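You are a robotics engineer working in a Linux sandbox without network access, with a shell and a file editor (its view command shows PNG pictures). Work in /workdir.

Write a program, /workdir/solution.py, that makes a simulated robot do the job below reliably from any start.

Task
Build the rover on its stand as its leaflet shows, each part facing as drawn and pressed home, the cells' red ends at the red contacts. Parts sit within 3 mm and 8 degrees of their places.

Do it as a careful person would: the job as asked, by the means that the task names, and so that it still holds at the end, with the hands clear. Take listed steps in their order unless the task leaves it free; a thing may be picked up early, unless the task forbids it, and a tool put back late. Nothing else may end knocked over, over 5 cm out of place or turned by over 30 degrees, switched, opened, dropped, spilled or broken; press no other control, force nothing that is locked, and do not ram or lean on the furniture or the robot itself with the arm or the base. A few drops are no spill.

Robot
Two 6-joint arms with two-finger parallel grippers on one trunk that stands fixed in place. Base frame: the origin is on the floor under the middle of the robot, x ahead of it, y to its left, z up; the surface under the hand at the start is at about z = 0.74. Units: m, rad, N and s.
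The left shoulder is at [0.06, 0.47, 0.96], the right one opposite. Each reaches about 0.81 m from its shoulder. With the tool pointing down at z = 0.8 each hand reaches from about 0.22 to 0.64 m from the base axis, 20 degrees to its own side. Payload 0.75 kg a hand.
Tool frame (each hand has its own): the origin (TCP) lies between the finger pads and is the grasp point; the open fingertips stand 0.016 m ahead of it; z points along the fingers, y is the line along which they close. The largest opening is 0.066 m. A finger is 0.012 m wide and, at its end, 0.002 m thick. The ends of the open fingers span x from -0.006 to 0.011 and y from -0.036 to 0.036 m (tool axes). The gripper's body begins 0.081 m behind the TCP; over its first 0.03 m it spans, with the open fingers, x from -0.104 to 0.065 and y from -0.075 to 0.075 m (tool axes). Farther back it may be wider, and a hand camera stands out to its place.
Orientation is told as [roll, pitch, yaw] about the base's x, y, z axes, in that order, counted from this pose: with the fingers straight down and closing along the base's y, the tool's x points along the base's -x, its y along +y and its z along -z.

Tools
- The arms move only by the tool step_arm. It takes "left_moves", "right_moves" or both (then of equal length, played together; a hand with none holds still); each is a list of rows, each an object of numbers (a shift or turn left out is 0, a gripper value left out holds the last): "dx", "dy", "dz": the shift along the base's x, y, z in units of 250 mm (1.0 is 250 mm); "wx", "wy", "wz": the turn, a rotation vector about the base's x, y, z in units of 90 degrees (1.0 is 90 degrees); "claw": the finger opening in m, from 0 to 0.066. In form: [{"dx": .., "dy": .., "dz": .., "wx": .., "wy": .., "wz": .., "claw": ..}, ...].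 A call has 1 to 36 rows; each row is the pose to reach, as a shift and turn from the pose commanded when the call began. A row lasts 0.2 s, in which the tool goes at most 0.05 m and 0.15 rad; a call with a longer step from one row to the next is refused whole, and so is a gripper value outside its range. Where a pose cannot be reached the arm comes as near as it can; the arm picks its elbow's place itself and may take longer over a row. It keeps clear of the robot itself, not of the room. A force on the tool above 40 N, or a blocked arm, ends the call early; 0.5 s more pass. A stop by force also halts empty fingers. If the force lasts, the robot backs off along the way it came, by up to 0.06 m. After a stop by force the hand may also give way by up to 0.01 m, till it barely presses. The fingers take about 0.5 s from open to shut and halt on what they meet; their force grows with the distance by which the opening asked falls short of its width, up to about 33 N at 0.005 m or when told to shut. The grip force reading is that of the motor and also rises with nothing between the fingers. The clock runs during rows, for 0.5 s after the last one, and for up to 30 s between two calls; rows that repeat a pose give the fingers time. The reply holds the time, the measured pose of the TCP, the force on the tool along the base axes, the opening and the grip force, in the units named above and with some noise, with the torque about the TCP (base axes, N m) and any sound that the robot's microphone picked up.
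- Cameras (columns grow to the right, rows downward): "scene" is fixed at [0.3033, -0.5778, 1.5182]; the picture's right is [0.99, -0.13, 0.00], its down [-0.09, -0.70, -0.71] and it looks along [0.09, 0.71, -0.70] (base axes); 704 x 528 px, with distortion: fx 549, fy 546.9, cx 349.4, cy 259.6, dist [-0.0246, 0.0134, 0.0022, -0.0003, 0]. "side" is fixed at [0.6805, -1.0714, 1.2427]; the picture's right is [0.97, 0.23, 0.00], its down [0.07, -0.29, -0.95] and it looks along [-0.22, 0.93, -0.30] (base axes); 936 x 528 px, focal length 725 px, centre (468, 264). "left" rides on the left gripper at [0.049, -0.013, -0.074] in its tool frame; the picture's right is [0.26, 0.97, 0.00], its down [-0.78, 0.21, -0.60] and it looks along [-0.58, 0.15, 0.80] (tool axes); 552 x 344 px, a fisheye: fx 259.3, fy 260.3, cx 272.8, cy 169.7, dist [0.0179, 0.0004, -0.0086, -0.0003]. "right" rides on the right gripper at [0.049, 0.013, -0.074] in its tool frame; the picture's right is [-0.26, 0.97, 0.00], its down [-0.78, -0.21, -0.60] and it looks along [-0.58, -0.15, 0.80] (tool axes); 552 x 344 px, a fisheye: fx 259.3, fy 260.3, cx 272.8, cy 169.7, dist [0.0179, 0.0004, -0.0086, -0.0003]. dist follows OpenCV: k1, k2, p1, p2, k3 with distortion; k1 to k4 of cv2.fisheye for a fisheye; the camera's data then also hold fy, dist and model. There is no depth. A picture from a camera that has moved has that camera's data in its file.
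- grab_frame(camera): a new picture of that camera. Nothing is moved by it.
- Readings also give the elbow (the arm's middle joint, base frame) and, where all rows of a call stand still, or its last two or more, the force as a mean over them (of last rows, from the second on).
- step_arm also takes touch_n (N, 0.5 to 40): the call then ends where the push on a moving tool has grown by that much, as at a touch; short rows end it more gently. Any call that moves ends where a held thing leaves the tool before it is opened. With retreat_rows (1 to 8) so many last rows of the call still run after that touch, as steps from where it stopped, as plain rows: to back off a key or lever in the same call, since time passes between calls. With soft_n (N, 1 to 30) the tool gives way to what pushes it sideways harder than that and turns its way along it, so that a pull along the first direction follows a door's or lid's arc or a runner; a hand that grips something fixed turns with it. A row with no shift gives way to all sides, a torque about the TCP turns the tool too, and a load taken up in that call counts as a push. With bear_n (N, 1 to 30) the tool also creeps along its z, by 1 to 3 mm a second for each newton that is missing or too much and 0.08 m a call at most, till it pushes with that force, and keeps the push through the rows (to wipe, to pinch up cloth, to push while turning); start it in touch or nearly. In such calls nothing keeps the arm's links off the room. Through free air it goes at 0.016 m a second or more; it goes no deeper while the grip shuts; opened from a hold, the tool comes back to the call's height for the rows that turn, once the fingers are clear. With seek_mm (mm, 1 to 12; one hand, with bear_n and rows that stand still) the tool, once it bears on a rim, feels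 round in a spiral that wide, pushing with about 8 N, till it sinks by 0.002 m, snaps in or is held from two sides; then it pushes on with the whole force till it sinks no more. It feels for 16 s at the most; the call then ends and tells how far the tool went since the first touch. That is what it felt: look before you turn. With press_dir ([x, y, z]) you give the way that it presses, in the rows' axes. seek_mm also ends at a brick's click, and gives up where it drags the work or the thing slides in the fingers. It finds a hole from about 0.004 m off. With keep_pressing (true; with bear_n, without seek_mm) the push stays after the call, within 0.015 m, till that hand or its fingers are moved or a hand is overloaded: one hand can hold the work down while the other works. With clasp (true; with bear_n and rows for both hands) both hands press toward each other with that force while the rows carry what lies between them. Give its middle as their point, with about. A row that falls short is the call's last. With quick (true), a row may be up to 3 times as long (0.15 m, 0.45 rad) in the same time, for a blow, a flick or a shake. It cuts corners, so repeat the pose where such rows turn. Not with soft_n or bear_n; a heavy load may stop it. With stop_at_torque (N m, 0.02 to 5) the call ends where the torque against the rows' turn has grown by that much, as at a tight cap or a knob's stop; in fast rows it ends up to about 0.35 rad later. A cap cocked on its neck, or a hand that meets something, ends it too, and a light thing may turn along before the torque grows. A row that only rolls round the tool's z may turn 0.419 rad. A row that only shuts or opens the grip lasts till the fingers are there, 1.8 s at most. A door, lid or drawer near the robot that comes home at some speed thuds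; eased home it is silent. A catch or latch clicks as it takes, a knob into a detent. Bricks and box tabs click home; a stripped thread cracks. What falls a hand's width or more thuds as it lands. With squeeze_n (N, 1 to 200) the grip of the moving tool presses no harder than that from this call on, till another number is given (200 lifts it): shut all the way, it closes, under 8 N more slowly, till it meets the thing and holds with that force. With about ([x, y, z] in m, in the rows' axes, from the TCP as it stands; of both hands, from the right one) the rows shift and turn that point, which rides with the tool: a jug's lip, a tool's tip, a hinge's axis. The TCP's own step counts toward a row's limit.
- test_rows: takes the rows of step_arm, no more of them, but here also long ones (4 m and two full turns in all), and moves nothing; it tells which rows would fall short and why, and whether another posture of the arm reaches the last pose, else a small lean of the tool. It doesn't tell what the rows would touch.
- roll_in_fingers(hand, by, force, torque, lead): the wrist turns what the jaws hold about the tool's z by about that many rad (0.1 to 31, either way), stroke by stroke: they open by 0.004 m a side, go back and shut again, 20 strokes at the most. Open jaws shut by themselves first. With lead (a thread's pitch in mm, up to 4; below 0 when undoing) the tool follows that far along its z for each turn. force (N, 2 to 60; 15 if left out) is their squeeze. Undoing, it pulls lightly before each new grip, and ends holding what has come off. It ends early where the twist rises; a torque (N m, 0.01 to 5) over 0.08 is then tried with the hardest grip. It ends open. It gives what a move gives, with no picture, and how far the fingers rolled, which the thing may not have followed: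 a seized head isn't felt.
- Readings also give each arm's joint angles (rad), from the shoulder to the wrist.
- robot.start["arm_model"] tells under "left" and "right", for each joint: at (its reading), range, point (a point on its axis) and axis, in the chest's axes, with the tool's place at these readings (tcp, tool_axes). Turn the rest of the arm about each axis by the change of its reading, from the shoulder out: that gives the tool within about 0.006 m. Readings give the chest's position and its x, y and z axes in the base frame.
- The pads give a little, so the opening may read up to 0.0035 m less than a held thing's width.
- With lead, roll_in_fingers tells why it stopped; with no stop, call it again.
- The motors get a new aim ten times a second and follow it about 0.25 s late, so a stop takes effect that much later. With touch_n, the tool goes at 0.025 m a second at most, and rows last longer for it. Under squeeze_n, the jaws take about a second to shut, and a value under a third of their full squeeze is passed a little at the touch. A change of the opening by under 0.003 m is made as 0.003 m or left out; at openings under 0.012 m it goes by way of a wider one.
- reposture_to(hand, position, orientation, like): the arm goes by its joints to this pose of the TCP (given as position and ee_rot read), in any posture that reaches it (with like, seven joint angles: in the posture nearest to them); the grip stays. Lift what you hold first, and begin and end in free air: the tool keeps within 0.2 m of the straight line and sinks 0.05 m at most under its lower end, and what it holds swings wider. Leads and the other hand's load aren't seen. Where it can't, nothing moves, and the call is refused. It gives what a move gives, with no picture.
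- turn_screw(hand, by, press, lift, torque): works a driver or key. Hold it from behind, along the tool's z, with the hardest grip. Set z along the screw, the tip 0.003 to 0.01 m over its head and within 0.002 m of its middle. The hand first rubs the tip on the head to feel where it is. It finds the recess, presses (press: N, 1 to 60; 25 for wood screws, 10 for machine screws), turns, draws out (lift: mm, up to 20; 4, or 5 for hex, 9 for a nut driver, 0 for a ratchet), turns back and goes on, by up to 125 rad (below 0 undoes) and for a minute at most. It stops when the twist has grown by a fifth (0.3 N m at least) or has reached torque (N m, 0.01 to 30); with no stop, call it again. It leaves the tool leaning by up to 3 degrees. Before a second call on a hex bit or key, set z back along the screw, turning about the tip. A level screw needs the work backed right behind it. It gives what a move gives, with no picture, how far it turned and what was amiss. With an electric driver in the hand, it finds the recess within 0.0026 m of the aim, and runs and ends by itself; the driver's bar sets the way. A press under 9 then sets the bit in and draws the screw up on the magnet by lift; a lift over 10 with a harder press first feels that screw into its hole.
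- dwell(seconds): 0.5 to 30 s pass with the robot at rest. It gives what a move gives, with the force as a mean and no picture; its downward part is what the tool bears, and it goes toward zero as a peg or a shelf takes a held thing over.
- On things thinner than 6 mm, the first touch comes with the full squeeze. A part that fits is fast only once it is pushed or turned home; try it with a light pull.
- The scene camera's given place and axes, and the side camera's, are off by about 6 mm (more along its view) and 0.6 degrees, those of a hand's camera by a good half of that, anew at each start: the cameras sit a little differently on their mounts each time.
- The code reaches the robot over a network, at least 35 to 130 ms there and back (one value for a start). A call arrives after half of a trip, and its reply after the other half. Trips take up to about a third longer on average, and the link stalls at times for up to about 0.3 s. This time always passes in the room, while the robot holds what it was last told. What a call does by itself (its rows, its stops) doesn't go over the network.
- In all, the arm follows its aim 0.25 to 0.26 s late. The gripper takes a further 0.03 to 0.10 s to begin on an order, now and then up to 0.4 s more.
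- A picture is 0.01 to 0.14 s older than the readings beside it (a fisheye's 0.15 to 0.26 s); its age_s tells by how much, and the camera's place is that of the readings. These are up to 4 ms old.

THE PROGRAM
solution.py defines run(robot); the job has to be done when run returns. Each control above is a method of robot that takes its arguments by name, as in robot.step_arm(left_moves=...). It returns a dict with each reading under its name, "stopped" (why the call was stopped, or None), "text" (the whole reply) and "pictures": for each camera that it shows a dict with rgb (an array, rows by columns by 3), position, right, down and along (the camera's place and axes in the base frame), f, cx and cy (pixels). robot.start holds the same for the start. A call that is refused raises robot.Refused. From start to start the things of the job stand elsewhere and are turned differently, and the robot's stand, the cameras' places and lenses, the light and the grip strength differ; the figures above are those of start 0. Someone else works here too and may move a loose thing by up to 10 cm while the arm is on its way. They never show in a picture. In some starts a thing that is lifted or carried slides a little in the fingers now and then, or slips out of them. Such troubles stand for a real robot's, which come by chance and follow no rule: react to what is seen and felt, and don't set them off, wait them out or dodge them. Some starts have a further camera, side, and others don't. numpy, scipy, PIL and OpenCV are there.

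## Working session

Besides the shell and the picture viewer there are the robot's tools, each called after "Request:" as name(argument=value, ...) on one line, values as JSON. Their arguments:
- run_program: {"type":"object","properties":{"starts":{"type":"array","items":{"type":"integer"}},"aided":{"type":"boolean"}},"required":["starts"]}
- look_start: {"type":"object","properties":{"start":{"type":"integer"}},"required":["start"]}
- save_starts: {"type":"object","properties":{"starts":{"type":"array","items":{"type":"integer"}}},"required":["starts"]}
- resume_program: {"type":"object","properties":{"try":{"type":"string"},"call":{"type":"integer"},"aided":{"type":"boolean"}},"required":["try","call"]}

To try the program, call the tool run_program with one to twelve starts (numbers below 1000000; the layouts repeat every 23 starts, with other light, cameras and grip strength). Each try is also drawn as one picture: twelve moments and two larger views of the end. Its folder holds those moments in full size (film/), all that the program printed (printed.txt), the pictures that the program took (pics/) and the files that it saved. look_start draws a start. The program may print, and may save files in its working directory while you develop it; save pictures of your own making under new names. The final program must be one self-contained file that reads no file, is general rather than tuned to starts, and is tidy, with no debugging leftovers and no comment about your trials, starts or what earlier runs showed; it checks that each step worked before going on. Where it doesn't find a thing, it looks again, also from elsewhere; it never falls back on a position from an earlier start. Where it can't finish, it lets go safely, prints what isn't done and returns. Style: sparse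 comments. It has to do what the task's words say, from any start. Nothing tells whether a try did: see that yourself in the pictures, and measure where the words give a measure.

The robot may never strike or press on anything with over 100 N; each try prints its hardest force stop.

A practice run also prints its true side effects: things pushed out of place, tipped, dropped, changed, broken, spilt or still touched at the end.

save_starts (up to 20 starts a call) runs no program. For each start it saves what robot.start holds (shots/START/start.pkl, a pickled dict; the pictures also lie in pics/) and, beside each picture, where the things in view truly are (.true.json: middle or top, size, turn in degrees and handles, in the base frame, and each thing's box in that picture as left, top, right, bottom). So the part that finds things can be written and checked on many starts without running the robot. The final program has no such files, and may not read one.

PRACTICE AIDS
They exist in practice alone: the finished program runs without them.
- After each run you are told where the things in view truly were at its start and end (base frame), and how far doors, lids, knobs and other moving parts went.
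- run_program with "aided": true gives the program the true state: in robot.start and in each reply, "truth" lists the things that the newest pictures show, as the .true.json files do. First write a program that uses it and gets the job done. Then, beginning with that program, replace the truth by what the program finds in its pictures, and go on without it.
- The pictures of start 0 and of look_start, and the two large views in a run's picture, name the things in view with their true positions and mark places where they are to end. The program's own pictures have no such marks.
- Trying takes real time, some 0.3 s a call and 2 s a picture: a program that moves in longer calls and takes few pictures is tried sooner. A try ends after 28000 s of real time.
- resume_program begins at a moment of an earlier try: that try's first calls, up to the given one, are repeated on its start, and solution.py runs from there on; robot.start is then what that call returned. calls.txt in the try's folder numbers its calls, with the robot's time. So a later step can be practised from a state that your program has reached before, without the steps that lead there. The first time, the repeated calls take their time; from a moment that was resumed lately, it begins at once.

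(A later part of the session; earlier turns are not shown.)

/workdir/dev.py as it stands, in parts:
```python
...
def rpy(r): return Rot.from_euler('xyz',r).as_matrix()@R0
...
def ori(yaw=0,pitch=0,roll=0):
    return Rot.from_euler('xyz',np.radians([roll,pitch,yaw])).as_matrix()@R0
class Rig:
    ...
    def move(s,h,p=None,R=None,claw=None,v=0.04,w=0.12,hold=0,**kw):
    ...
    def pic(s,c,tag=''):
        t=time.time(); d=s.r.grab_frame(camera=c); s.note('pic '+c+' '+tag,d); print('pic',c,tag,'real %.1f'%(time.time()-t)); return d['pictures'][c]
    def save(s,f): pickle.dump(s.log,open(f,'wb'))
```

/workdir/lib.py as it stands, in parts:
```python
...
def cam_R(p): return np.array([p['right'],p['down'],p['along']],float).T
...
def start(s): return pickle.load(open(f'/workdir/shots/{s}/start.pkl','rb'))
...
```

```bash
cd /workdir; ls -R runs | head -80
```

```text
runs:
003_start1
004_start0

runs/003_start1:
pics

runs/003_start1/pics:
000_left.json
000_left.png
000_right.json
000_right.png
000_scene.json
000_scene.png
000_side.json
000_side.png

runs/004_start0:
calls.txt
film
film.png
log.pkl
pics
printed.txt
solution.py

runs/004_start0/film:
00_0s.png
01_5s.png
02_5s.png
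03_10s.png
04_17s.png
05_17s.png
06_17s.png
07_23s.png
08_31s.png
09_33s.png
10_33s.png
11_34s.png

runs/004_start0/pics:
000_left.json
000_left.png
000_right.json
000_right.png
000_scene.json
000_scene.png
000_side.json
000_side.png
003_left.json
003_left.png
006_left.json
006_left.png
008_left.json
008_left.png
010_left.json
010_left.png
012_left.json
012_left.png
015_left.json
015_left.png
017_left.json
017_left.png
019_left.json
019_left.png
021_left.json
021_left.png
024_left.json
024_left.png
025_scene.json
025_scene.png
028_left.json
028_left.png
030_left.json
030_left.png
033_left.json
033_left.png
035_left.json
035_left.png
038_left.json
```

```bash
cd /workdir/runs/004_start0; head -40 printed.txt; cat calls.txt | head -12 | cut -c1-300; python3 -c "
import pickle
L=pickle.load(open('log.pkl','rb'))
for e in L[1:8]:
    print(e['tag'],e['text'][:900]); print()
print(L[-1]['truth'][:2], L[0]['truth'])
"
```

```text
/workdir/runs/004_start0 ['.link', 'solution.py', 'printed.txt', 'pics']
dict_keys(['stopped', 'text', 't', 'left_position', 'left_ee_rot', 'left_ft_force', 'left_torque', 'left_finger_gap', 'left_grasp_force', 'left_joint angles', 'left_elbow', 'right_position', 'right_ee_rot', 'right_ft_force', 'right_torque', 'right_finger_gap', 'right_grasp_force', 'right_joint angles', 'right_elbow', 'chest position', 'chest axes', 'truth', 'pictures', 'arm_model'])
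right move [ 0.3 -0.2  1. ] err [-0.1  0.3  2.4] [-0.1  0.2  0. ] F [2.3, 1.5, 0.9] stop None t 1.8 real 0.6 []
t: 1.8
left_position: [0.4422, 0.3693, 1.0223]
left_ee_rot: [0.005, 0.014, -0.002]
left_ft_force: [-0.7, 0.1, -0.8]
left_torque: [-0.02, -0.01, 0.02]
left_finger_gap: 0.066
left_grasp_force: 0.0
left_joint angles: [0.258, 0.136, 0.0, 1.525, -0.002, 1.496, 0.255]
left_elbow: [0.1561, 0.4449, 1.2491]
right_position: [0.2999, -0.1997, 1.0024]
right_ee_rot: [-0.002, 0.004, 0.0]
right_ft_force: [2.3, 1.5, 0.9]
right_torque: [-0.02, 0.01, 0.0]
right_finger_gap: 0.066
right_grasp_force: 0.1
right_joint angles: [0.843, 0.026, 0.0, 1.731, 0.002, 1.388, 0.843]
right_elbow: [0.1049, -0.4191, 1.258]
right joints allow a turn about the tool's z of: [2.094, -3.84]
chest position: [-0.0, 0.0001, 0.9599]
chest axes: [[1.0, 0.0, 0.0], [0.0, 1.0, 0.0], [0.0, 0.0, 1.0]]
dict_keys(['stopped', 'text', 't', 'left_position', 'left_ee_rot', 'left_ft_force', 'left_torque', 'left_finger_gap', 'left_grasp_force', 'left_joint angles', 'left_elbow', 'right_position', 'right_ee_rot', 'right_ft_force', 'right_torque', 'right_finger_gap', 'right_grasp_force', 'right_joint angles', 'right_elbow', "right joints allow a turn about the tool's z of", 'chest position', 'chest axes', 'truth', 'pictures'])
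left move [0.7471 0.3637 0.9498] err [-31.4  -1.    0.4] [-0.2  3.1  0.2] F [-1.9, 1.4, 0.3] stop None t 4.2 real 0.8 []
pic left leaf 0.13 0.75 real 0.7
left move [0.7703 0.2587 0.9498] err [-55.  102.5   0.2] [-0.1  3.1  0.2] F [-1.3, -0.1, 1.2] stop None t 5.1 real 0.4 []
pic left leaf 0.38 0.75 real 0.7
left move [0.7927 0.1579 0.9498] err [-77.9 200.2   0.4] [-0.1  3.1  0.2] F [-0.6, 0.4, 0.9] stop None t 6.0 real 0.3 []
pic left leaf 0.62 0.75 real 0.5
left move [0.8159 0.0529 0.9498] err [-1.014e+02  3.028e+02  3.000e-01] [-0.1  3.1  0.2] F [0.7, 0.9, 1.1] stop None t 6.9 real 0.4 []
pic left leaf 0.87 0.75 real 0.5
left move [0.7739 0.0424 0.877 ] err [-103.5  303.4  -15.5] [0.3 4.3 0.3] F [5.9, -0.6, -1.0] stop None t 8.6 real 0.6 []
pic left leaf 0.87 0.47 real 0.6
left move [0.7507 0.1474 0.877 ] err [-103.4  304.5  -10.8] [-0.1  4.1  0.6] F [4.7, 0.2, 0.1] stop None t 10.2 real 0.5 []
pic left leaf 0.62 0.47 real 0.7
left move [0.7283 0.2482 0.877 ] err [-100.9  303.5   -9.8] [-0.6  3.8  0.4] F [4.6, 0.4, -0.8] stop None t 11.7 real 0.5 []
pic left leaf 0.38 0.47 real 0.6
left move [0.7051 0.3532 0.877 ] err [-102.1  302.9    1.2] [-0.7  2.9  0.4] F [-3.4, -1.7, -1.3] stop None t 13.3 real 0.5 []
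pic left leaf 0.13 0.47 real 0.6
1 1.8 s step_arm
2 4.2 s step_arm
3 4.2 s grab_frame
4 5.1 s step_arm
5 5.2 s grab_frame
6 6.0 s step_arm
7 6.1 s grab_frame
8 6.9 s step_arm
9 7.0 s grab_frame
10 8.6 s step_arm
11 8.8 s grab_frame
12 10.2 s step_arm
move left t: 4.2
left_position: [0.7157, 0.3627, 0.9502]
left_ee_rot: [-0.006, -0.434, -0.037]
left_ft_force: [-1.9, 1.4, 0.3]
left_torque: [0.0, -0.06, -0.04]
left_finger_gap: 0.066
left_grasp_force: 0.0
left_joint angles: [0.178, 1.07, 0.0, 0.234, -0.056, 1.408, 0.138]
left_elbow: [0.347, 0.4181, 1.052]
left hand out of reach, approached as far as the arm can: row 8 (row 8: the arm is stretched; short by 0.031 m and 0.052 rad)
right_position: [0.2988, -0.201, 1.0012]
right_ee_rot: [-0.002, 0.005, 0.0]
right_ft_force: [2.7, 2.7, -0.1]
right_torque: [-0.04, 0.04, -0.04]
right_finger_gap: 0.066
right_grasp_force: 0.0
right_joint angles: [0.843, 0.024, 0.0, 1.74, 0.003, 1.384, 0.843]
right_elbow: [0.1041, -0.4199, 1.259]
left joints allow a turn about the tool's z of: [3.142, -2.793]
chest position: [-0.0, 0.0001, 0.9599]
chest axes: [[1.0, 0.0, 0.0], [0.0, 1.0, 0.0], [0.0, 0.0, 1.0]]

pic left leaf 0.13 0.75 taken

move left t: 5.1
left_position: [0.7153, 0.3612, 0.95]
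left_ee_rot: [-0.004, -0.435, -0.038]
left_ft_force: [-1.3, -0.1, 1.2]
left_torque: [-0.02, -0.07, -0.03]
left_finger_gap: 0.066
left_grasp_force: 0.1
left_joint angles: [0.182, 1.079, 0.0, 0.216, -0.058, 1.417, 0.14]
left_elbow: [0.348, 0.417, 1.049]
left hand out of reach, approached as far as the arm can: row 1 (row 1: the arm is stretched; short by 0.03 m and 0.0 rad)
right_position: [0.2987, -0.2011, 1.0011]
right_ee_rot: [-0.002, 0.005, 0.0]
right_ft_force: [2.1, 2.1, 0.2]
right_torque: [-0.03, 0.05, 0.03]
right_finger_gap: 0.066
right_grasp_force: 0.1
right_joint angles: [0.843, 0.023, 0.0, 1.74, 0.003, 1.384, 0.843]
right_elbow: [0.1041, -0.4199, 1.259]
left joints allow a turn about the tool's z of: [3.142, -2.793]
chest position: [-0.0, 0.0001, 0.9599]
chest axes: [[1.0, 0.0, 0.0], [0.0, 1.0, 0.0], [0.0, 0.0, 1.0]]

pic left leaf 0.38 0.75 taken

move left t: 6.0
left_position: [0.7148, 0.3581, 0.9502]
left_ee_rot: [-0.004, -0.435, -0.038]
left_ft_force: [-0.6, 0.4, 0.9]
left_torque: [-0.03, 0.01, -0.04]
left_finger_gap: 0.066
left_grasp_force: 0.1
left_joint angles: [0.187, 1.079, 0.0, 0.215, -0.059, 1.419, 0.143]
left_elbow: [0.3472, 0.416, 1.049]
left hand out of reach, approached as far as the arm can: row 1 (row 1: the arm is stretched; short by 0.033 m and 0.0 rad)
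right_position: [0.2986, -0.2011, 1.0011]
right_ee_rot: [-0.002, 0.005, 0.0]
right_ft_force: [1.3, 1.8, 0.5]
right_torque: [-0.05, 0.0, 0.0]
right_finger_gap: 0.066
right_grasp_force: 0.0
right_joint angles: [0.843, 0.023, 0.0, 1.74, 0.003, 1.384, 0.843]
right_elbow: [0.1041, -0.4199, 1.259]
left joints allow a turn about the tool's z of: [3.142, -2.793]
chest position: [-0.0, 0.0001, 0.9599]
chest axes: [[1.0, 0.0, 0.0], [0.0, 1.0, 0.0], [0.0, 0.0, 1.0]]

pic left leaf 0.62 0.75 taken

move left t: 6.9
left_position: [0.7145, 0.3557, 0.9501]
left_ee_rot: [-0.004, -0.435, -0.038]
left_ft_force: [0.7, 0.9, 1.1]
left_torque: [-0.01, 0.06, 0.0]
left_finger_gap: 0.066
left_grasp_force: 0.1
left_joint angles: [0.192, 1.08, 0.0, 0.209, -0.063, 1.421, 0.148]
left_elbow: [0.347, 0.4141, 1.049]
left hand out of reach, approached as far as the arm can: row 1 (row 1: the arm is stretched; short by 0.033 m and 0.0 rad)
right_position: [0.2986, -0.2012, 1.0011]
right_ee_rot: [-0.002, 0.005, 0.0]
right_ft_force: [1.8, 2.6, 1.1]
right_torque: [-0.05, 0.05, -0.03]
right_finger_gap: 0.066
right_grasp_force: 0.1
right_joint angles: [0.843, 0.023, 0.0, 1.742, 0.003, 1.384, 0.843]
right_elbow: [0.1041, -0.4199, 1.259]
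left joints allow a turn about the tool's z of: [3.142, -2.793]
chest position: [-0.0, 0.0001, 0.9599]
chest axes: [[1.0, 0.0, 0.0], [0.0, 1.0, 0.0], [0.0, 0.0, 1.0]]

[{'name': 'rover wheel', 'centre': [0.555, 0.439, 0.771], 'size': [0.054, 0.054, 0.02], 'yaw': 0.0, 'tilt': 90, 'foot_top_z': [0.744, 0.798]}, {'name': 'rover wheel', 'centre': [0.555, 0.393, 0.771], 'size': [0.054, 0.054, 0.02], 'yaw': 0.0, 'tilt': 90, 'foot_top_z': [0.744, 0.798]}] [{'name': 'rover wheel', 'centre': [0.555, 0.439, 0.771], 'size': [0.054, 0.054, 0.02], 'yaw': 0.0, 'tilt': 90, 'foot_top_z': [0.744, 0.798]}, {'name': 'rover wheel', 'centre': [0.555, 0.393, 0.771], 'size': [0.054, 0.054, 0.02], 'yaw': 0.0, 'tilt': 90, 'foot_top_z': [0.744, 0.798]}, {'name': 'rover wheel', 'centre': [0.555, 0.347, 0.771], 'size': [0.054, 0.054, 0.02], 'yaw': 0.0, 'tilt': 90, 'foot_top_z': [0.744, 0.798]}, {'name': 'rover wheel', 'centre': [0.555, 0.301, 0.771], 'size': [0.054, 0.054, 0.02], 'yaw': 0.0, 'tilt': 90, 'foot_top_z': [0.744, 0.798]}, {'name': 'rover cell', 'centre': [0.347, 0.29, 0.753], 'size': [0.065, 0.018, 0.018], 'yaw': -90.0, 'tilt': 10, 'foot_top_z': [0.742, 0.764]}, {'name': 'rover cell', 'centre': [0.387, 0.29, 0.753], 'size': [0.065, 0.018, 0.018], 'yaw': -90.0, 'tilt': 10, 'foot_top_z': [0.742, 0.764]}, {'name': 'rover computer', 'centre': [0.407, 0.452, 0.755], 'size': [0.056, 0.088, 0.017], 'yaw': -121.0, 'tilt': 14, 'foot_top_z': [0.74, 0.77]}, {'name': 'rover heat sink', 'centre': [0.475, 0.059, 0.748], 'size': [0.02, 0.02, 0.016], 'yaw': -136.0, 'tilt': 0, 'foot_top_z': [0.74, 0.756]}, {'name': 'motor board', 'centre': [0.412, 0.023, 0.752], 'size': [0.04, 0.024, 0.019], 'yaw': 110.0, 'tilt': 93, 'foot_top_z': [0.739, 0.764]}, {'name': 'rover fuse', 'centre': [0.473, -0.225, 0.743],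 'size': [0.019, 0.005, 0.02], 'yaw': -89.0, 'tilt': 90, 'foot_top_z': [0.74, 0.745]}, {'name': 'rover lamp', 'centre': [0.302, 0.065, 0.752], 'size': [0.014, 0.014, 0.024], 'yaw': 10.0, 'tilt': 0, 'foot_top_z': [0.74, 0.764]}, {'name': 'rover lamp', 'centre': [0.639, -0.219, 0.752], 'size': [0.014, 0.014, 0.024], 'yaw': 109.0, 'tilt': 0, 'foot_top_z': [0.74, 0.764]}, {'name': 'laser scanner', 'centre': [0.288, 0.163, 0.758], 'size': [0.042, 0.042, 0.036], 'yaw': 95.0, 'tilt': 0, 'foot_top_z': [0.74, 0.776]}, {'name': 'camera mast', 'centre': [0.439, -0.124, 0.751], 'size': [0.034, 0.027, 0.102], 'yaw': -9.0, 'tilt': 85, 'foot_top_z': [0.733, 0.769]}, {'name': 'range sensor', 'centre': [0.324, -0.044, 0.747], 'size': [0.045, 0.015, 0.032], 'yaw': 17.0, 'tilt': 90, 'foot_top_z': [0.74, 0.755]}, {'name': 'rover bumper', 'centre': [0.33, -0.179, 0.75], 'size': [0.1, 0.012, 0.02], 'yaw': -114.0, 'tilt': 0, 'foot_top_z': [0.74, 0.76]}]
```

View /workdir/runs/004_start0/film.png

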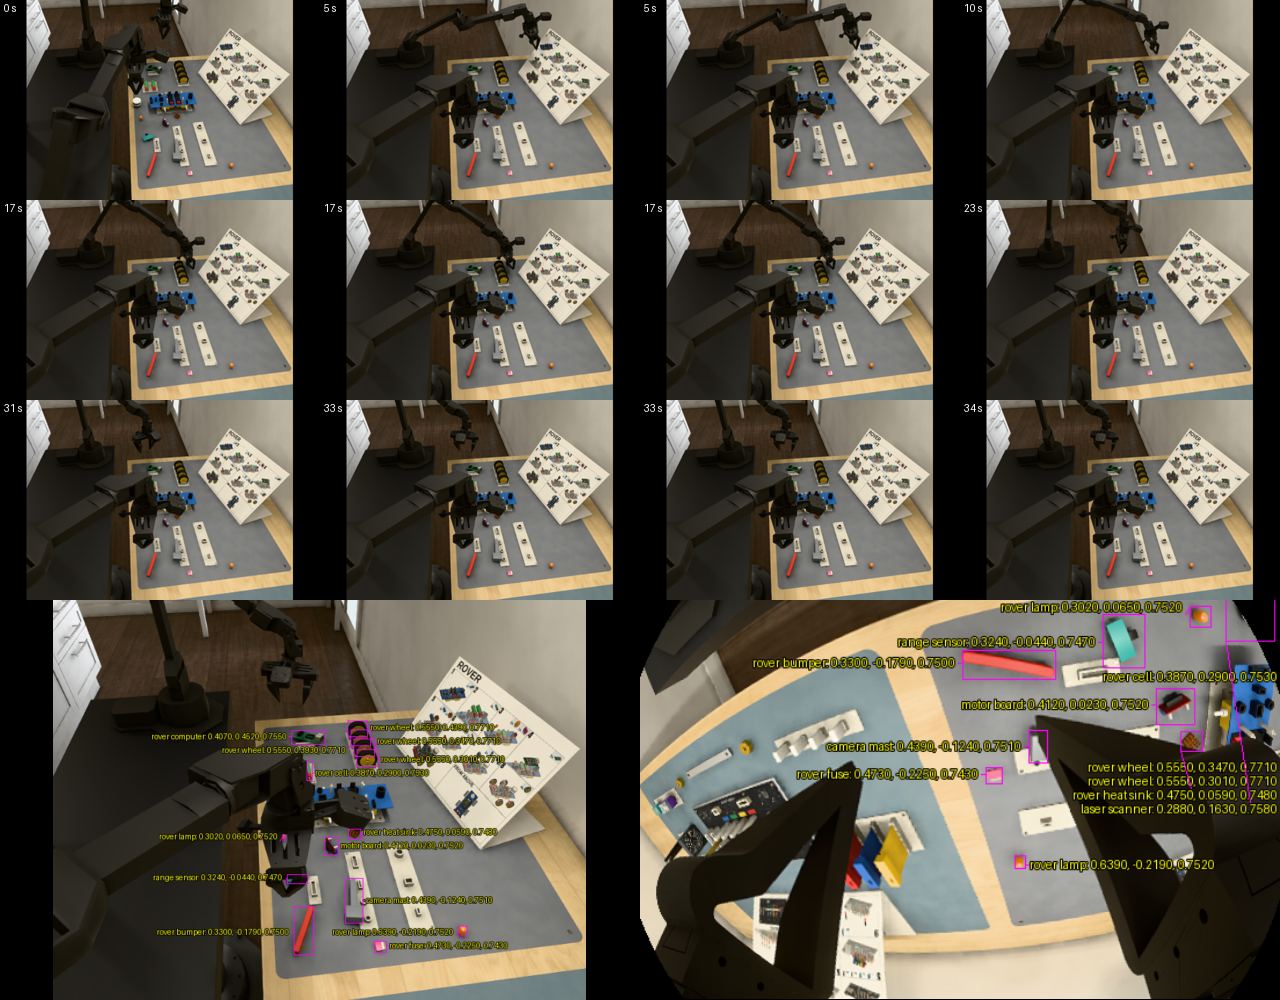

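```bash
cd /workdir; cat > tmp/k.py <<'E'
import sys; sys.path.insert(0,'/workdir')
from lib import *
from dev import *
def fk(m,q):
    T=np.eye(4)
    for i in range(7):
        a=np.array(m['axis'][i]); 
        if not a.any(): continue
        a=a/np.linalg.norm(a)
        R=Rot.from_rotvec(a*(q[i]-m['at'][i])).as_matrix(); M=np.eye(4); M[:3,:3]=R; p=np.array(m['point'][i]); M[:3,3]=p-R@p; T=T@M
    E=np.eye(4); E[:3,:3]=np.array(m['tool_axes']).T; E[:3,3]=m['tcp']; return T@E
np.set_printoptions(precision=4,suppress=True)
for s in [0,1,2,3]:
  for h in ['left','right']:
    m=start(s)['arm_model'][h]
    # zero config
    T=np.eye(4); out=[]
    for i in range(7):
        a=np.array(m['axis'][i]); p=np.array(m['point'][i])
        if not a.any(): continue
        a=a/np.linalg.norm(a)
        out.append((T[:3,:3]@p+T[:3,3],T[:3,:3]@a))
        R=Rot.from_rotvec(a*(0-m['at'][i])).as_matrix(); M=np.eye(4); M[:3,:3]=R; M[:3,3]=p-R@p; T=T@M
    if s==0:
        for o in out: print(*o)
    print(fk(m,np.zeros(7))[:3].ravel())
L=pickle.load(open('/workdir/runs/004_start0/log.pkl','rb'))
m=start(0)['arm_model']['left']
for e in L:
    if 'left_position' in e:
        T=fk(m,e['left_joint angles']); print((T[:3,3]+e['chest position']-e['left_position'])*1e3, np.degrees(Rot.from_matrix(T[:3,:3]@rpy(e['left_ee_rot']).T).as_rotvec()),e['chest position'])
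        last=e
    elif 'left' in e['pictures']:
        p=e['pictures']['left']; R=rpy(last['left_ee_rot']); print('   cam',R.T@(p['position']-last['left_position']), (R.T@cam_R(p)).T.ravel())
E
python3 tmp/k.py
```

```text
[ 0.06   0.47  -0.048] [ 0.  0. -1.]
[0.06 0.47 0.  ] [-0.0001  1.      0.    ]
[0.1196 0.47   0.3   ] [-0.0001  1.     -0.    ]
[0.1196 0.47   0.5   ] [ 0.0001  0.0001 -1.    ]
[0.1196 0.47   0.6   ] [-0.0001  1.      0.    ]
[0.1196 0.47   0.7047] [ 0.0001  0.0001 -1.    ]
[ 1.      0.0008 -0.0009  0.1195 -0.0008  1.     -0.0001  0.47    0.0009
  0.0001  1.      0.7997]
[ 0.06   -0.47   -0.0481] [0. 0. 1.]
[ 0.06 -0.47  0.  ] [-0.  1.  0.]
[ 0.1196 -0.47    0.3   ] [-0.  1. -0.]
[ 0.1195 -0.47    0.5   ] [-0.0001  0.      1.    ]
[ 0.1195 -0.47    0.6   ] [-0.0001  1.      0.    ]
[ 0.1195 -0.47    0.7047] [-0.0001  0.      1.    ]
[ 1.     -0.001  -0.0009  0.1194  0.001   1.      0.     -0.47    0.0009
  0.      1.      0.7997]
[ 1.      0.0009 -0.0007  0.1195 -0.001   1.      0.0001  0.47    0.0008
 -0.0001  1.      0.7997]
[ 1.     -0.0008 -0.0009  0.1195  0.0008  1.      0.     -0.47    0.0009
 -0.0001  1.      0.7997]
[ 1.      0.0008 -0.0007  0.1195 -0.0008  1.      0.      0.47    0.0008
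 -0.      1.      0.7998]
[ 1.     -0.001  -0.0009  0.1195  0.0009  1.     -0.     -0.4701  0.001
  0.0001  1.      0.7997]
[ 1.      0.0009 -0.0008  0.1195 -0.0008  1.     -0.      0.47    0.0008
  0.      1.      0.7997]
[ 1.     -0.0007 -0.0008  0.1195  0.0007  1.     -0.     -0.47    0.0007
 -0.      1.      0.7998]
[0.3087 0.327  0.0233] [ 0.0419 -0.0297 -0.012 ] [-0.0, 0.0001, 0.9599]
[ 0.11    0.6899 -0.6827] [ 0.0698 -0.0066  0.1428] [-0.0, 0.0001, 0.9599]
   cam [ 0.0483 -0.0123 -0.0739] [ 0.2561  0.9666 -0.0015 -0.7755  0.2044 -0.5972 -0.577   0.1542  0.8021]
[ 0.2325 -0.0438 -0.4898] [0.0206 0.0374 0.0857] [-0.0, 0.0001, 0.9599]
   cam [ 0.0482 -0.0124 -0.0737] [ 0.2549  0.9669 -0.002  -0.7767  0.2036 -0.5959 -0.5759  0.1535  0.803 ]
[-0.0455  0.0268 -0.4733] [ 0.0115  0.0871 -0.0226] [-0.0, 0.0001, 0.9599]
   cam [ 0.048  -0.012  -0.0737] [ 0.2552  0.9669 -0.0019 -0.7763  0.2038 -0.5965 -0.5764  0.1537  0.8026]
[ 0.0385 -0.1066  1.0719] [ 0.0731 -0.1175  0.0207] [-0.0, 0.0001, 0.9599]
   cam [ 0.0483 -0.0124 -0.0738] [ 0.2546  0.967  -0.0018 -0.7762  0.2033 -0.5968 -0.5769  0.1533  0.8024]
[ 0.1341  0.3247 -0.5503] [-0.0076  0.0741  0.0196] [-0.0, 0.0001, 0.9599]
   cam [ 0.048  -0.0121 -0.0737] [ 0.255   0.967  -0.0009 -0.7763  0.2043 -0.5963 -0.5764  0.1526  0.8027]
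[0.5037 0.5343 0.4421] [-0.0107 -0.0897  0.0067] [-0.0, 0.0001, 0.9599]
   cam [ 0.0482 -0.0124 -0.0737] [ 0.2512  0.968   0.002  -0.7769  0.2029 -0.596  -0.5774  0.1481  0.803 ]
[ 0.0799  0.3867 -0.0315] [-0.0149  0.0044 -0.0744] [-0.0, 0.0001, 0.9599]
   cam [ 0.0481 -0.0122 -0.0741] [ 0.2542  0.9672  0.0004 -0.7764  0.2042 -0.5963 -0.5767  0.1512  0.8028]
[ 0.0806  0.1908 -0.5216] [ 0.0192  0.1    -0.0345] [-0.0, 0.0001, 0.9599]
   cam [ 0.048  -0.0123 -0.0736] [ 0.2552  0.9668 -0.0008 -0.7763  0.2044 -0.5962 -0.5763  0.1528  0.8028]
[-0.0046  0.1705 -0.5059] [0.0706 0.039  0.0649] [-0.0, 0.0001, 0.9599]
   cam [ 0.0483 -0.0124 -0.0736] [ 0.2559  0.9667 -0.0021 -0.7763  0.2043 -0.5963 -0.5762  0.1543  0.8026]
[-0.1436  0.0238  0.3041] [-0.0724 -0.0326 -0.0008] [-0.0, 0.0001, 0.9599]
   cam [ 0.0481 -0.0121 -0.074 ] [ 0.2548  0.967  -0.0001 -0.776   0.2044 -0.5968 -0.5771  0.1522  0.8024]
[ 0.1259 -0.3179 -0.2519] [-0.0455 -0.0098  0.0192] [-0.0, 0.0001, 0.9599]
[0.1008 0.2377 0.0687] [-0.0176  0.0521  0.1702] [-0.0, 0.0001, 0.9599]
   cam [ 0.0481 -0.0123 -0.0738] [ 0.2564  0.9666 -0.0016 -0.7761  0.2047 -0.5964 -0.5762  0.1542  0.8027]
[-0.0383  0.1737 -0.1617] [0.0404 0.0473 0.0438] [-0.0, 0.0001, 0.9599]
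   cam [ 0.0482 -0.0126 -0.0738] [ 0.256   0.9667 -0.0023 -0.7762  0.2042 -0.5965 -0.5761  0.1544  0.8026]
[-0.024  -0.2005 -0.0945] [-0.0603 -0.0127  0.011 ] [-0.0, 0.0001, 0.9599]
   cam [ 0.0482 -0.0123 -0.0739] [ 0.256   0.9667 -0.0004 -0.7759  0.2053 -0.5966 -0.5766  0.1531  0.8025]
[ 0.057  -0.1213 -0.1808] [-0.0021 -0.0169  0.013 ] [-0.0, 0.0001, 0.9599]
   cam [ 0.0477 -0.0131 -0.0739] [ 0.2563  0.9665 -0.0007 -0.7753  0.2051 -0.5975 -0.5773  0.1537  0.8019]
[-0.2771  0.6896 -0.1363] [ 0.0126  0.05   -0.0747] [-0.0, 0.0001, 0.9599]
   cam [ 0.049  -0.0118 -0.0741] [ 0.2545  0.967  -0.001  -0.7763  0.2037 -0.5965 -0.5767  0.1526  0.8026]
[-0.0678  0.2275 -0.1134] [-0.0043 -0.0938  0.0389] [-0.0, 0.0001, 0.9599]
   cam [ 0.0491 -0.0127 -0.0739] [ 0.2553  0.9669 -0.0007 -0.777   0.2046 -0.5954 -0.5755  0.1526  0.8034]
```

```bash
cd /workdir; cat >> dev.py <<'E'
SGN={'left':-1,'right':1}
SH={'left':np.array([.06,.47,.96]),'right':np.array([.06,-.47,.96])}
def Rz(a): c,s=np.cos(a),np.sin(a); return np.array([[c,-s,0],[s,c,0],[0,0,1.]])
def Ry(a): c,s=np.cos(a),np.sin(a); return np.array([[c,0,s],[0,1.,0],[-s,0,c]])
def Rx(a): c,s=np.cos(a),np.sin(a); return np.array([[1.,0,0],[0,c,-s],[0,s,c]])
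def fk(h,q):
    s=SGN[h]; A=Rz(s*q[0])@Ry(q[1]); B=A@Ry(q[2]); R=B@Rz(s*q[3])@Ry(q[4])@Rz(s*q[5])
    return SH[h]+A@[.0596,0,.3]+B[:,2]*.3+R[:,2]*.1997,R
def ik(h,p,R):
    s=SGN[h]; w=np.array(p)-R[:,2]*.1997-SH[h]; d=np.linalg.norm(w); L=np.hypot(.0596,.3); o=np.arctan2(.0596,.3)
    if d>0.600: return None
    e=np.arccos((d*d-L*L-.09)/(.6*L)); q0=np.arctan2(w[1],w[0])
    q1=np.arctan2(np.hypot(w[0],w[1]),w[2])-np.arctan2(.3*np.sin(e),L+.3*np.cos(e))-o; q2=e+o
    M=(Rz(q0)@Ry(q1+q2)).T@R; q4=np.arccos(M[2,2]); q3=np.arctan2(M[1,2],M[0,2]); q5=np.arctan2(M[2,1],-M[2,0])
    q=np.array([s*q0,q1,q2,s*q3,q4,s*q5])
    if q1>1.2 or q4>2.17 or abs(q3)>3 or abs(q5)>3: return None
    return q
CAMP={'left':np.array([.049,-.013,-.074]),'right':np.array([.049,.013,-.074])}
E
cat > body.py <<'E'
def run(robot):
    g=Rig(robot)
    g.move('right',[0.3,-0.3,1.0],ori())
    c00=np.array([0.671,0.401,0.74]); c10=np.array([0.764,-0.019,0.74]); c01=np.array([0.821,0.4385,1.0])
    def look(h,X,az,el,dist,tag):
        for k in range(12):
            a=np.radians(az); e=np.radians(el)
            R=ori(az,-(90-el)+22)
            v=R@np.array([-.55,0.1 if h=='left' else -.1,.83]); p=X-v*dist-R@CAMP[h]
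            if ik(h,p,R) is not None: break
            dist+=0.01
        else: print('no',tag); return
        print(tag,dist); g.move(h,p,R,hold=1); g.pic(h,tag)
    for u,v in [(0.13,0.75),(0.38,0.75),(0.38,0.47),(0.13,0.47),(0.25,0.2),(0.62,0.47),(0.62,0.75)]:
        X=c00+(c10-c00)*u+(c01-c00)*v
        look('left',X,-15,15,0.12,f'leaf {u} {v}')
    g.move('left',[0.45,0.25,0.95],ori())
    for x,y,z,yaw,pt in [(0.40,0.17,0.86,0,0),(0.46,0.17,0.86,0,0),(0.52,0.17,0.86,-20,-10),(0.46,0.16,0.86,-60,-10),(0.46,0.2,0.85,-90,-30),(0.40,0.2,0.85,-90,-30),(0.52,0.2,0.85,-90,-30),(0.46,0.17,0.86,60,0),(0.42,0.17,0.86,110,0)]:
        if ik('left',[x,y,z],ori(yaw,pt)) is None: print('no',x,y,z); continue
        g.move('left',[x,y,z],ori(yaw,pt),hold=1); g.pic('left','chassis')
    g.move('left',[0.35,0.4,1.0],ori())
    g.move('right',[0.5,-0.15,0.95],ori(20,-40))
    for u,v in [(0.87,0.75),(0.87,0.47),(0.62,0.47),(0.75,0.2)]:
        X=c00+(c10-c00)*u+(c01-c00)*v
        look('right',X,30,10,0.12,f'leaf {u} {v}')
    g.pic('scene'); g.pic('side')
    g.save('log.pkl')
E
cat dev.py body.py > solution.py
```

```text
(no output)
```

Request:
run_program(starts=[0])

```text
start 0: the program ran to its end; ended at 36 s after 38 calls; force stops 0; side effects: none; picture: runs/005_start0/film.png
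truly, at the start (base frame, m): rover wheel middle [0.555, 0.439, 0.771], turned 0.0 degrees; rover wheel middle [0.555, 0.393, 0.771], turned 0.0 degrees; rover wheel middle [0.555, 0.347, 0.771], turned 0.0 degrees; rover wheel middle [0.555, 0.301, 0.771], turned 0.0 degrees; rover cell middle [0.347, 0.29, 0.753], turned -90.0 degrees; rover cell middle [0.387, 0.29, 0.753], turned -90.0 degrees; rover computer middle [0.407, 0.452, 0.755], turned -121.0 degrees; rover heat sink middle [0.475, 0.059, 0.748], turned -136.0 degrees; motor board middle [0.412, 0.023, 0.752], turned 110.0 degrees; rover fuse middle [0.473, -0.225, 0.743], turned -89.0 degrees; rover lamp middle [0.302, 0.065, 0.752], turned 10.0 degrees; rover lamp middle [0.639, -0.219, 0.752], turned 109.0 degrees; laser scanner middle [0.288, 0.163, 0.758], turned 95.0 degrees; camera mast middle [0.439, -0.124, 0.751], turned -9.0 degrees; range sensor middle [0.324, -0.044, 0.747], turned 17.0 degrees; rover bumper middle [0.33, -0.179, 0.75], turned -114.0 degrees
truly, at the end (base frame, m): rover wheel middle [0.555, 0.439, 0.771], turned 0.0 degrees; rover wheel middle [0.555, 0.393, 0.771], turned 0.0 degrees; rover wheel middle [0.555, 0.347, 0.771], turned 0.0 degrees; rover wheel middle [0.555, 0.301, 0.771], turned 0.0 degrees; rover cell middle [0.347, 0.29, 0.753], turned -90.0 degrees; rover cell middle [0.387, 0.29, 0.753], turned -90.0 degrees; rover computer middle [0.407, 0.452, 0.755], turned -121.0 degrees; rover heat sink middle [0.475, 0.059, 0.748], turned -136.0 degrees; motor board middle [0.412, 0.023, 0.752], turned 110.0 degrees; rover fuse middle [0.473, -0.225, 0.743], turned -89.0 degrees; rover lamp middle [0.302, 0.065, 0.752], turned 10.0 degrees; rover lamp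 middle [0.639, -0.219, 0.752], turned 109.0 degrees; laser scanner middle [0.288, 0.163, 0.758], turned 95.0 degrees; camera mast middle [0.439, -0.124, 0.751], turned -9.0 degrees; range sensor middle [0.324, -0.044, 0.747], turned 17.0 degrees; rover bumper middle [0.33, -0.179, 0.75], turned -114.0 degrees
e t 8.0 real 0.6 []
pic left leaf 0.38 0.47 real 0.6
leaf 0.13 0.47 0.12
left move [0.7242 0.3729 0.864 ] err [ -5.2   2.1 -19.3] [-0.1  1.5 -0.1] F [4.1, -0.2, -1.9] stop None t 9.5 real 0.5 []
pic left leaf 0.13 0.47 real 0.6
leaf 0.25 0.2 0.12
left move [0.6949 0.3124 0.7938] err [-1.3  3.6  0.2] [ 0.5 -0.3 -0.5] F [0.8, -1.3, 0.8] stop None t 11.5 real 0.6 []
pic left leaf 0.25 0.2 real 0.7
leaf 0.62 0.47 0.14
left move [0.7501 0.1703 0.8652] err [-2.3  4.8 -8.4] [0.3 0.4 0.1] F [-5.2, 3.1, 0.5] stop None t 13.7 real 0.8 []
pic left leaf 0.62 0.47 real 0.6
leaf 0.62 0.75 0.18000000000000005
left move [0.7526 0.1873 0.9404] err [ -1.9   3.3 -32.3] [ 0.9  2.1 -0.1] F [0.8, 0.0, -2.4] stop None t 15.0 real 0.5 []
pic left leaf 0.62 0.75 real 0.6
left move [0.45 0.25 0.95] err [ 29.4  -6.8 -10.1] [ 1.8 -5.6 -1.5] F [3.6, -2.7, -0.1] stop None t 17.3 real 0.8 []
left move [0.4  0.17 0.86] err [28.5 -7.7  3.8] [ 1.2 -6.5 -1.4] F [0.3, 0.1, 1.0] stop None t 18.9 real 0.8 []
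pic left chassis real 0.7
left move [0.46 0.17 0.86] err [26.6 -2.4 -0.9] [ 1.7 -6.3 -1.1] F [-3.2, 2.5, -0.4] stop None t 20.3 real 0.4 []
pic left chassis real 0.6
left move [0.52 0.17 0.86] err [24.  -2.3 -2. ] [-0.5 -5.7 -0.8] F [-3.6, 1.4, -0.4] stop None t 22.0 real 0.5 []
pic left chassis real 0.6
left move [0.46 0.16 0.86] err [ 71.9   5.4 -14. ] [-1.5 -5.7 28.6] F [3.0, -2.2, -1.5] stop None t 23.1 real 0.4 []
pic left chassis real 0.7
left move [0.46 0.2  0.85] err [ 70.8 -33.5  -4.8] [15.   4.8 58.6] F [3.5, -1.8, -0.4] stop None t 24.1 real 0.3 []
pic left chassis real 0.6
left move [0.4  0.2  0.85] err [ 68.9 -34.9  -1.4] [14.9  4.4 58.1] F [2.5, -3.0, -0.9] stop None t 25.4 real 0.4 []
pic left chassis real 0.6
left move [0.52 0.2  0.85] err [ 19.4 -34.8   7.1] [13.7  4.1 59.3] F [-3.1, 2.5, 0.6] stop None t 26.5 real 0.4 []
pic left chassis real 0.6
left move [0.46 0.17 0.86] err [ 55.  -20.7   1.6] [  8.3   6.6 -23. ] F [-5.5, 2.8, -0.3] stop None t 29.5 real 0.9 []
pic left chassis real 0.9
left move [0.42 0.17 0.86] err [ 82.2 -19.6 -11.2] [  6.6  11.4 -57.4] F [5.9, -3.4, -1.0] stop None t 30.8 real 0.4 []
pic left chassis real 0.6
left move [0.35 0.4  1.  ] err [104.5 -90.8 -41.9] [  8.8  -5.2 -24.9] F [3.2, -1.4, 0.2] stop None t 33.9 real 0.9 []
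right move [ 0.5  -0.15  0.95] err [-4.1 -6.8 -0.3] [0.3 1.4 0.4] F [-1.5, -1.6, -0.1] stop None t 35.9 real 0.7 []
no leaf 0.87 0.75
no leaf 0.87 0.47
no leaf 0.62 0.47
no leaf 0.75 0.2
pic scene  real 0.9
pic side  real 0.6
```

```bash
cd /workdir; cat > tmp/sheet.py <<'E'
import sys,pickle,numpy as np,cv2
run,pat,out=sys.argv[1:4]; sc=float(sys.argv[4]) if len(sys.argv)>4 else 1; nc=int(sys.argv[5]) if len(sys.argv)>5 else 3
L=pickle.load(open(f'/workdir/runs/{run}/log.pkl','rb')); ims=[]
for i,e in enumerate(L):
    if e['pictures'] and pat in e['tag']:
        for p in e['pictures'].values():
            im=cv2.resize(p['rgb'][::-1,::-1],None,fx=sc,fy=sc,interpolation=cv2.INTER_CUBIC); cv2.putText(im,str(i),(5,20),0,.7,(255,255,0),2); ims.append(im)
while len(ims)%nc: ims.append(ims[0]*0)
cv2.imwrite(out,np.vstack([np.hstack(ims[i:i+nc]) for i in range(0,len(ims),nc)])[...,::-1])
E
r=$(ls runs|tail -1); grep -v move runs/$r/printed.txt | grep -v ^pic; python3 tmp/sheet.py $r leaf tmp/a.png 1.2 3; python3 tmp/sheet.py $r chassis tmp/b.png 1.2 3
```

```text
leaf 0.13 0.75 0.12
leaf 0.38 0.75 0.13
leaf 0.38 0.47 0.12
leaf 0.13 0.47 0.12
leaf 0.25 0.2 0.12
leaf 0.62 0.47 0.14
leaf 0.62 0.75 0.18000000000000005
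no leaf 0.87 0.75
no leaf 0.87 0.47
no leaf 0.62 0.47
no leaf 0.75 0.2
```

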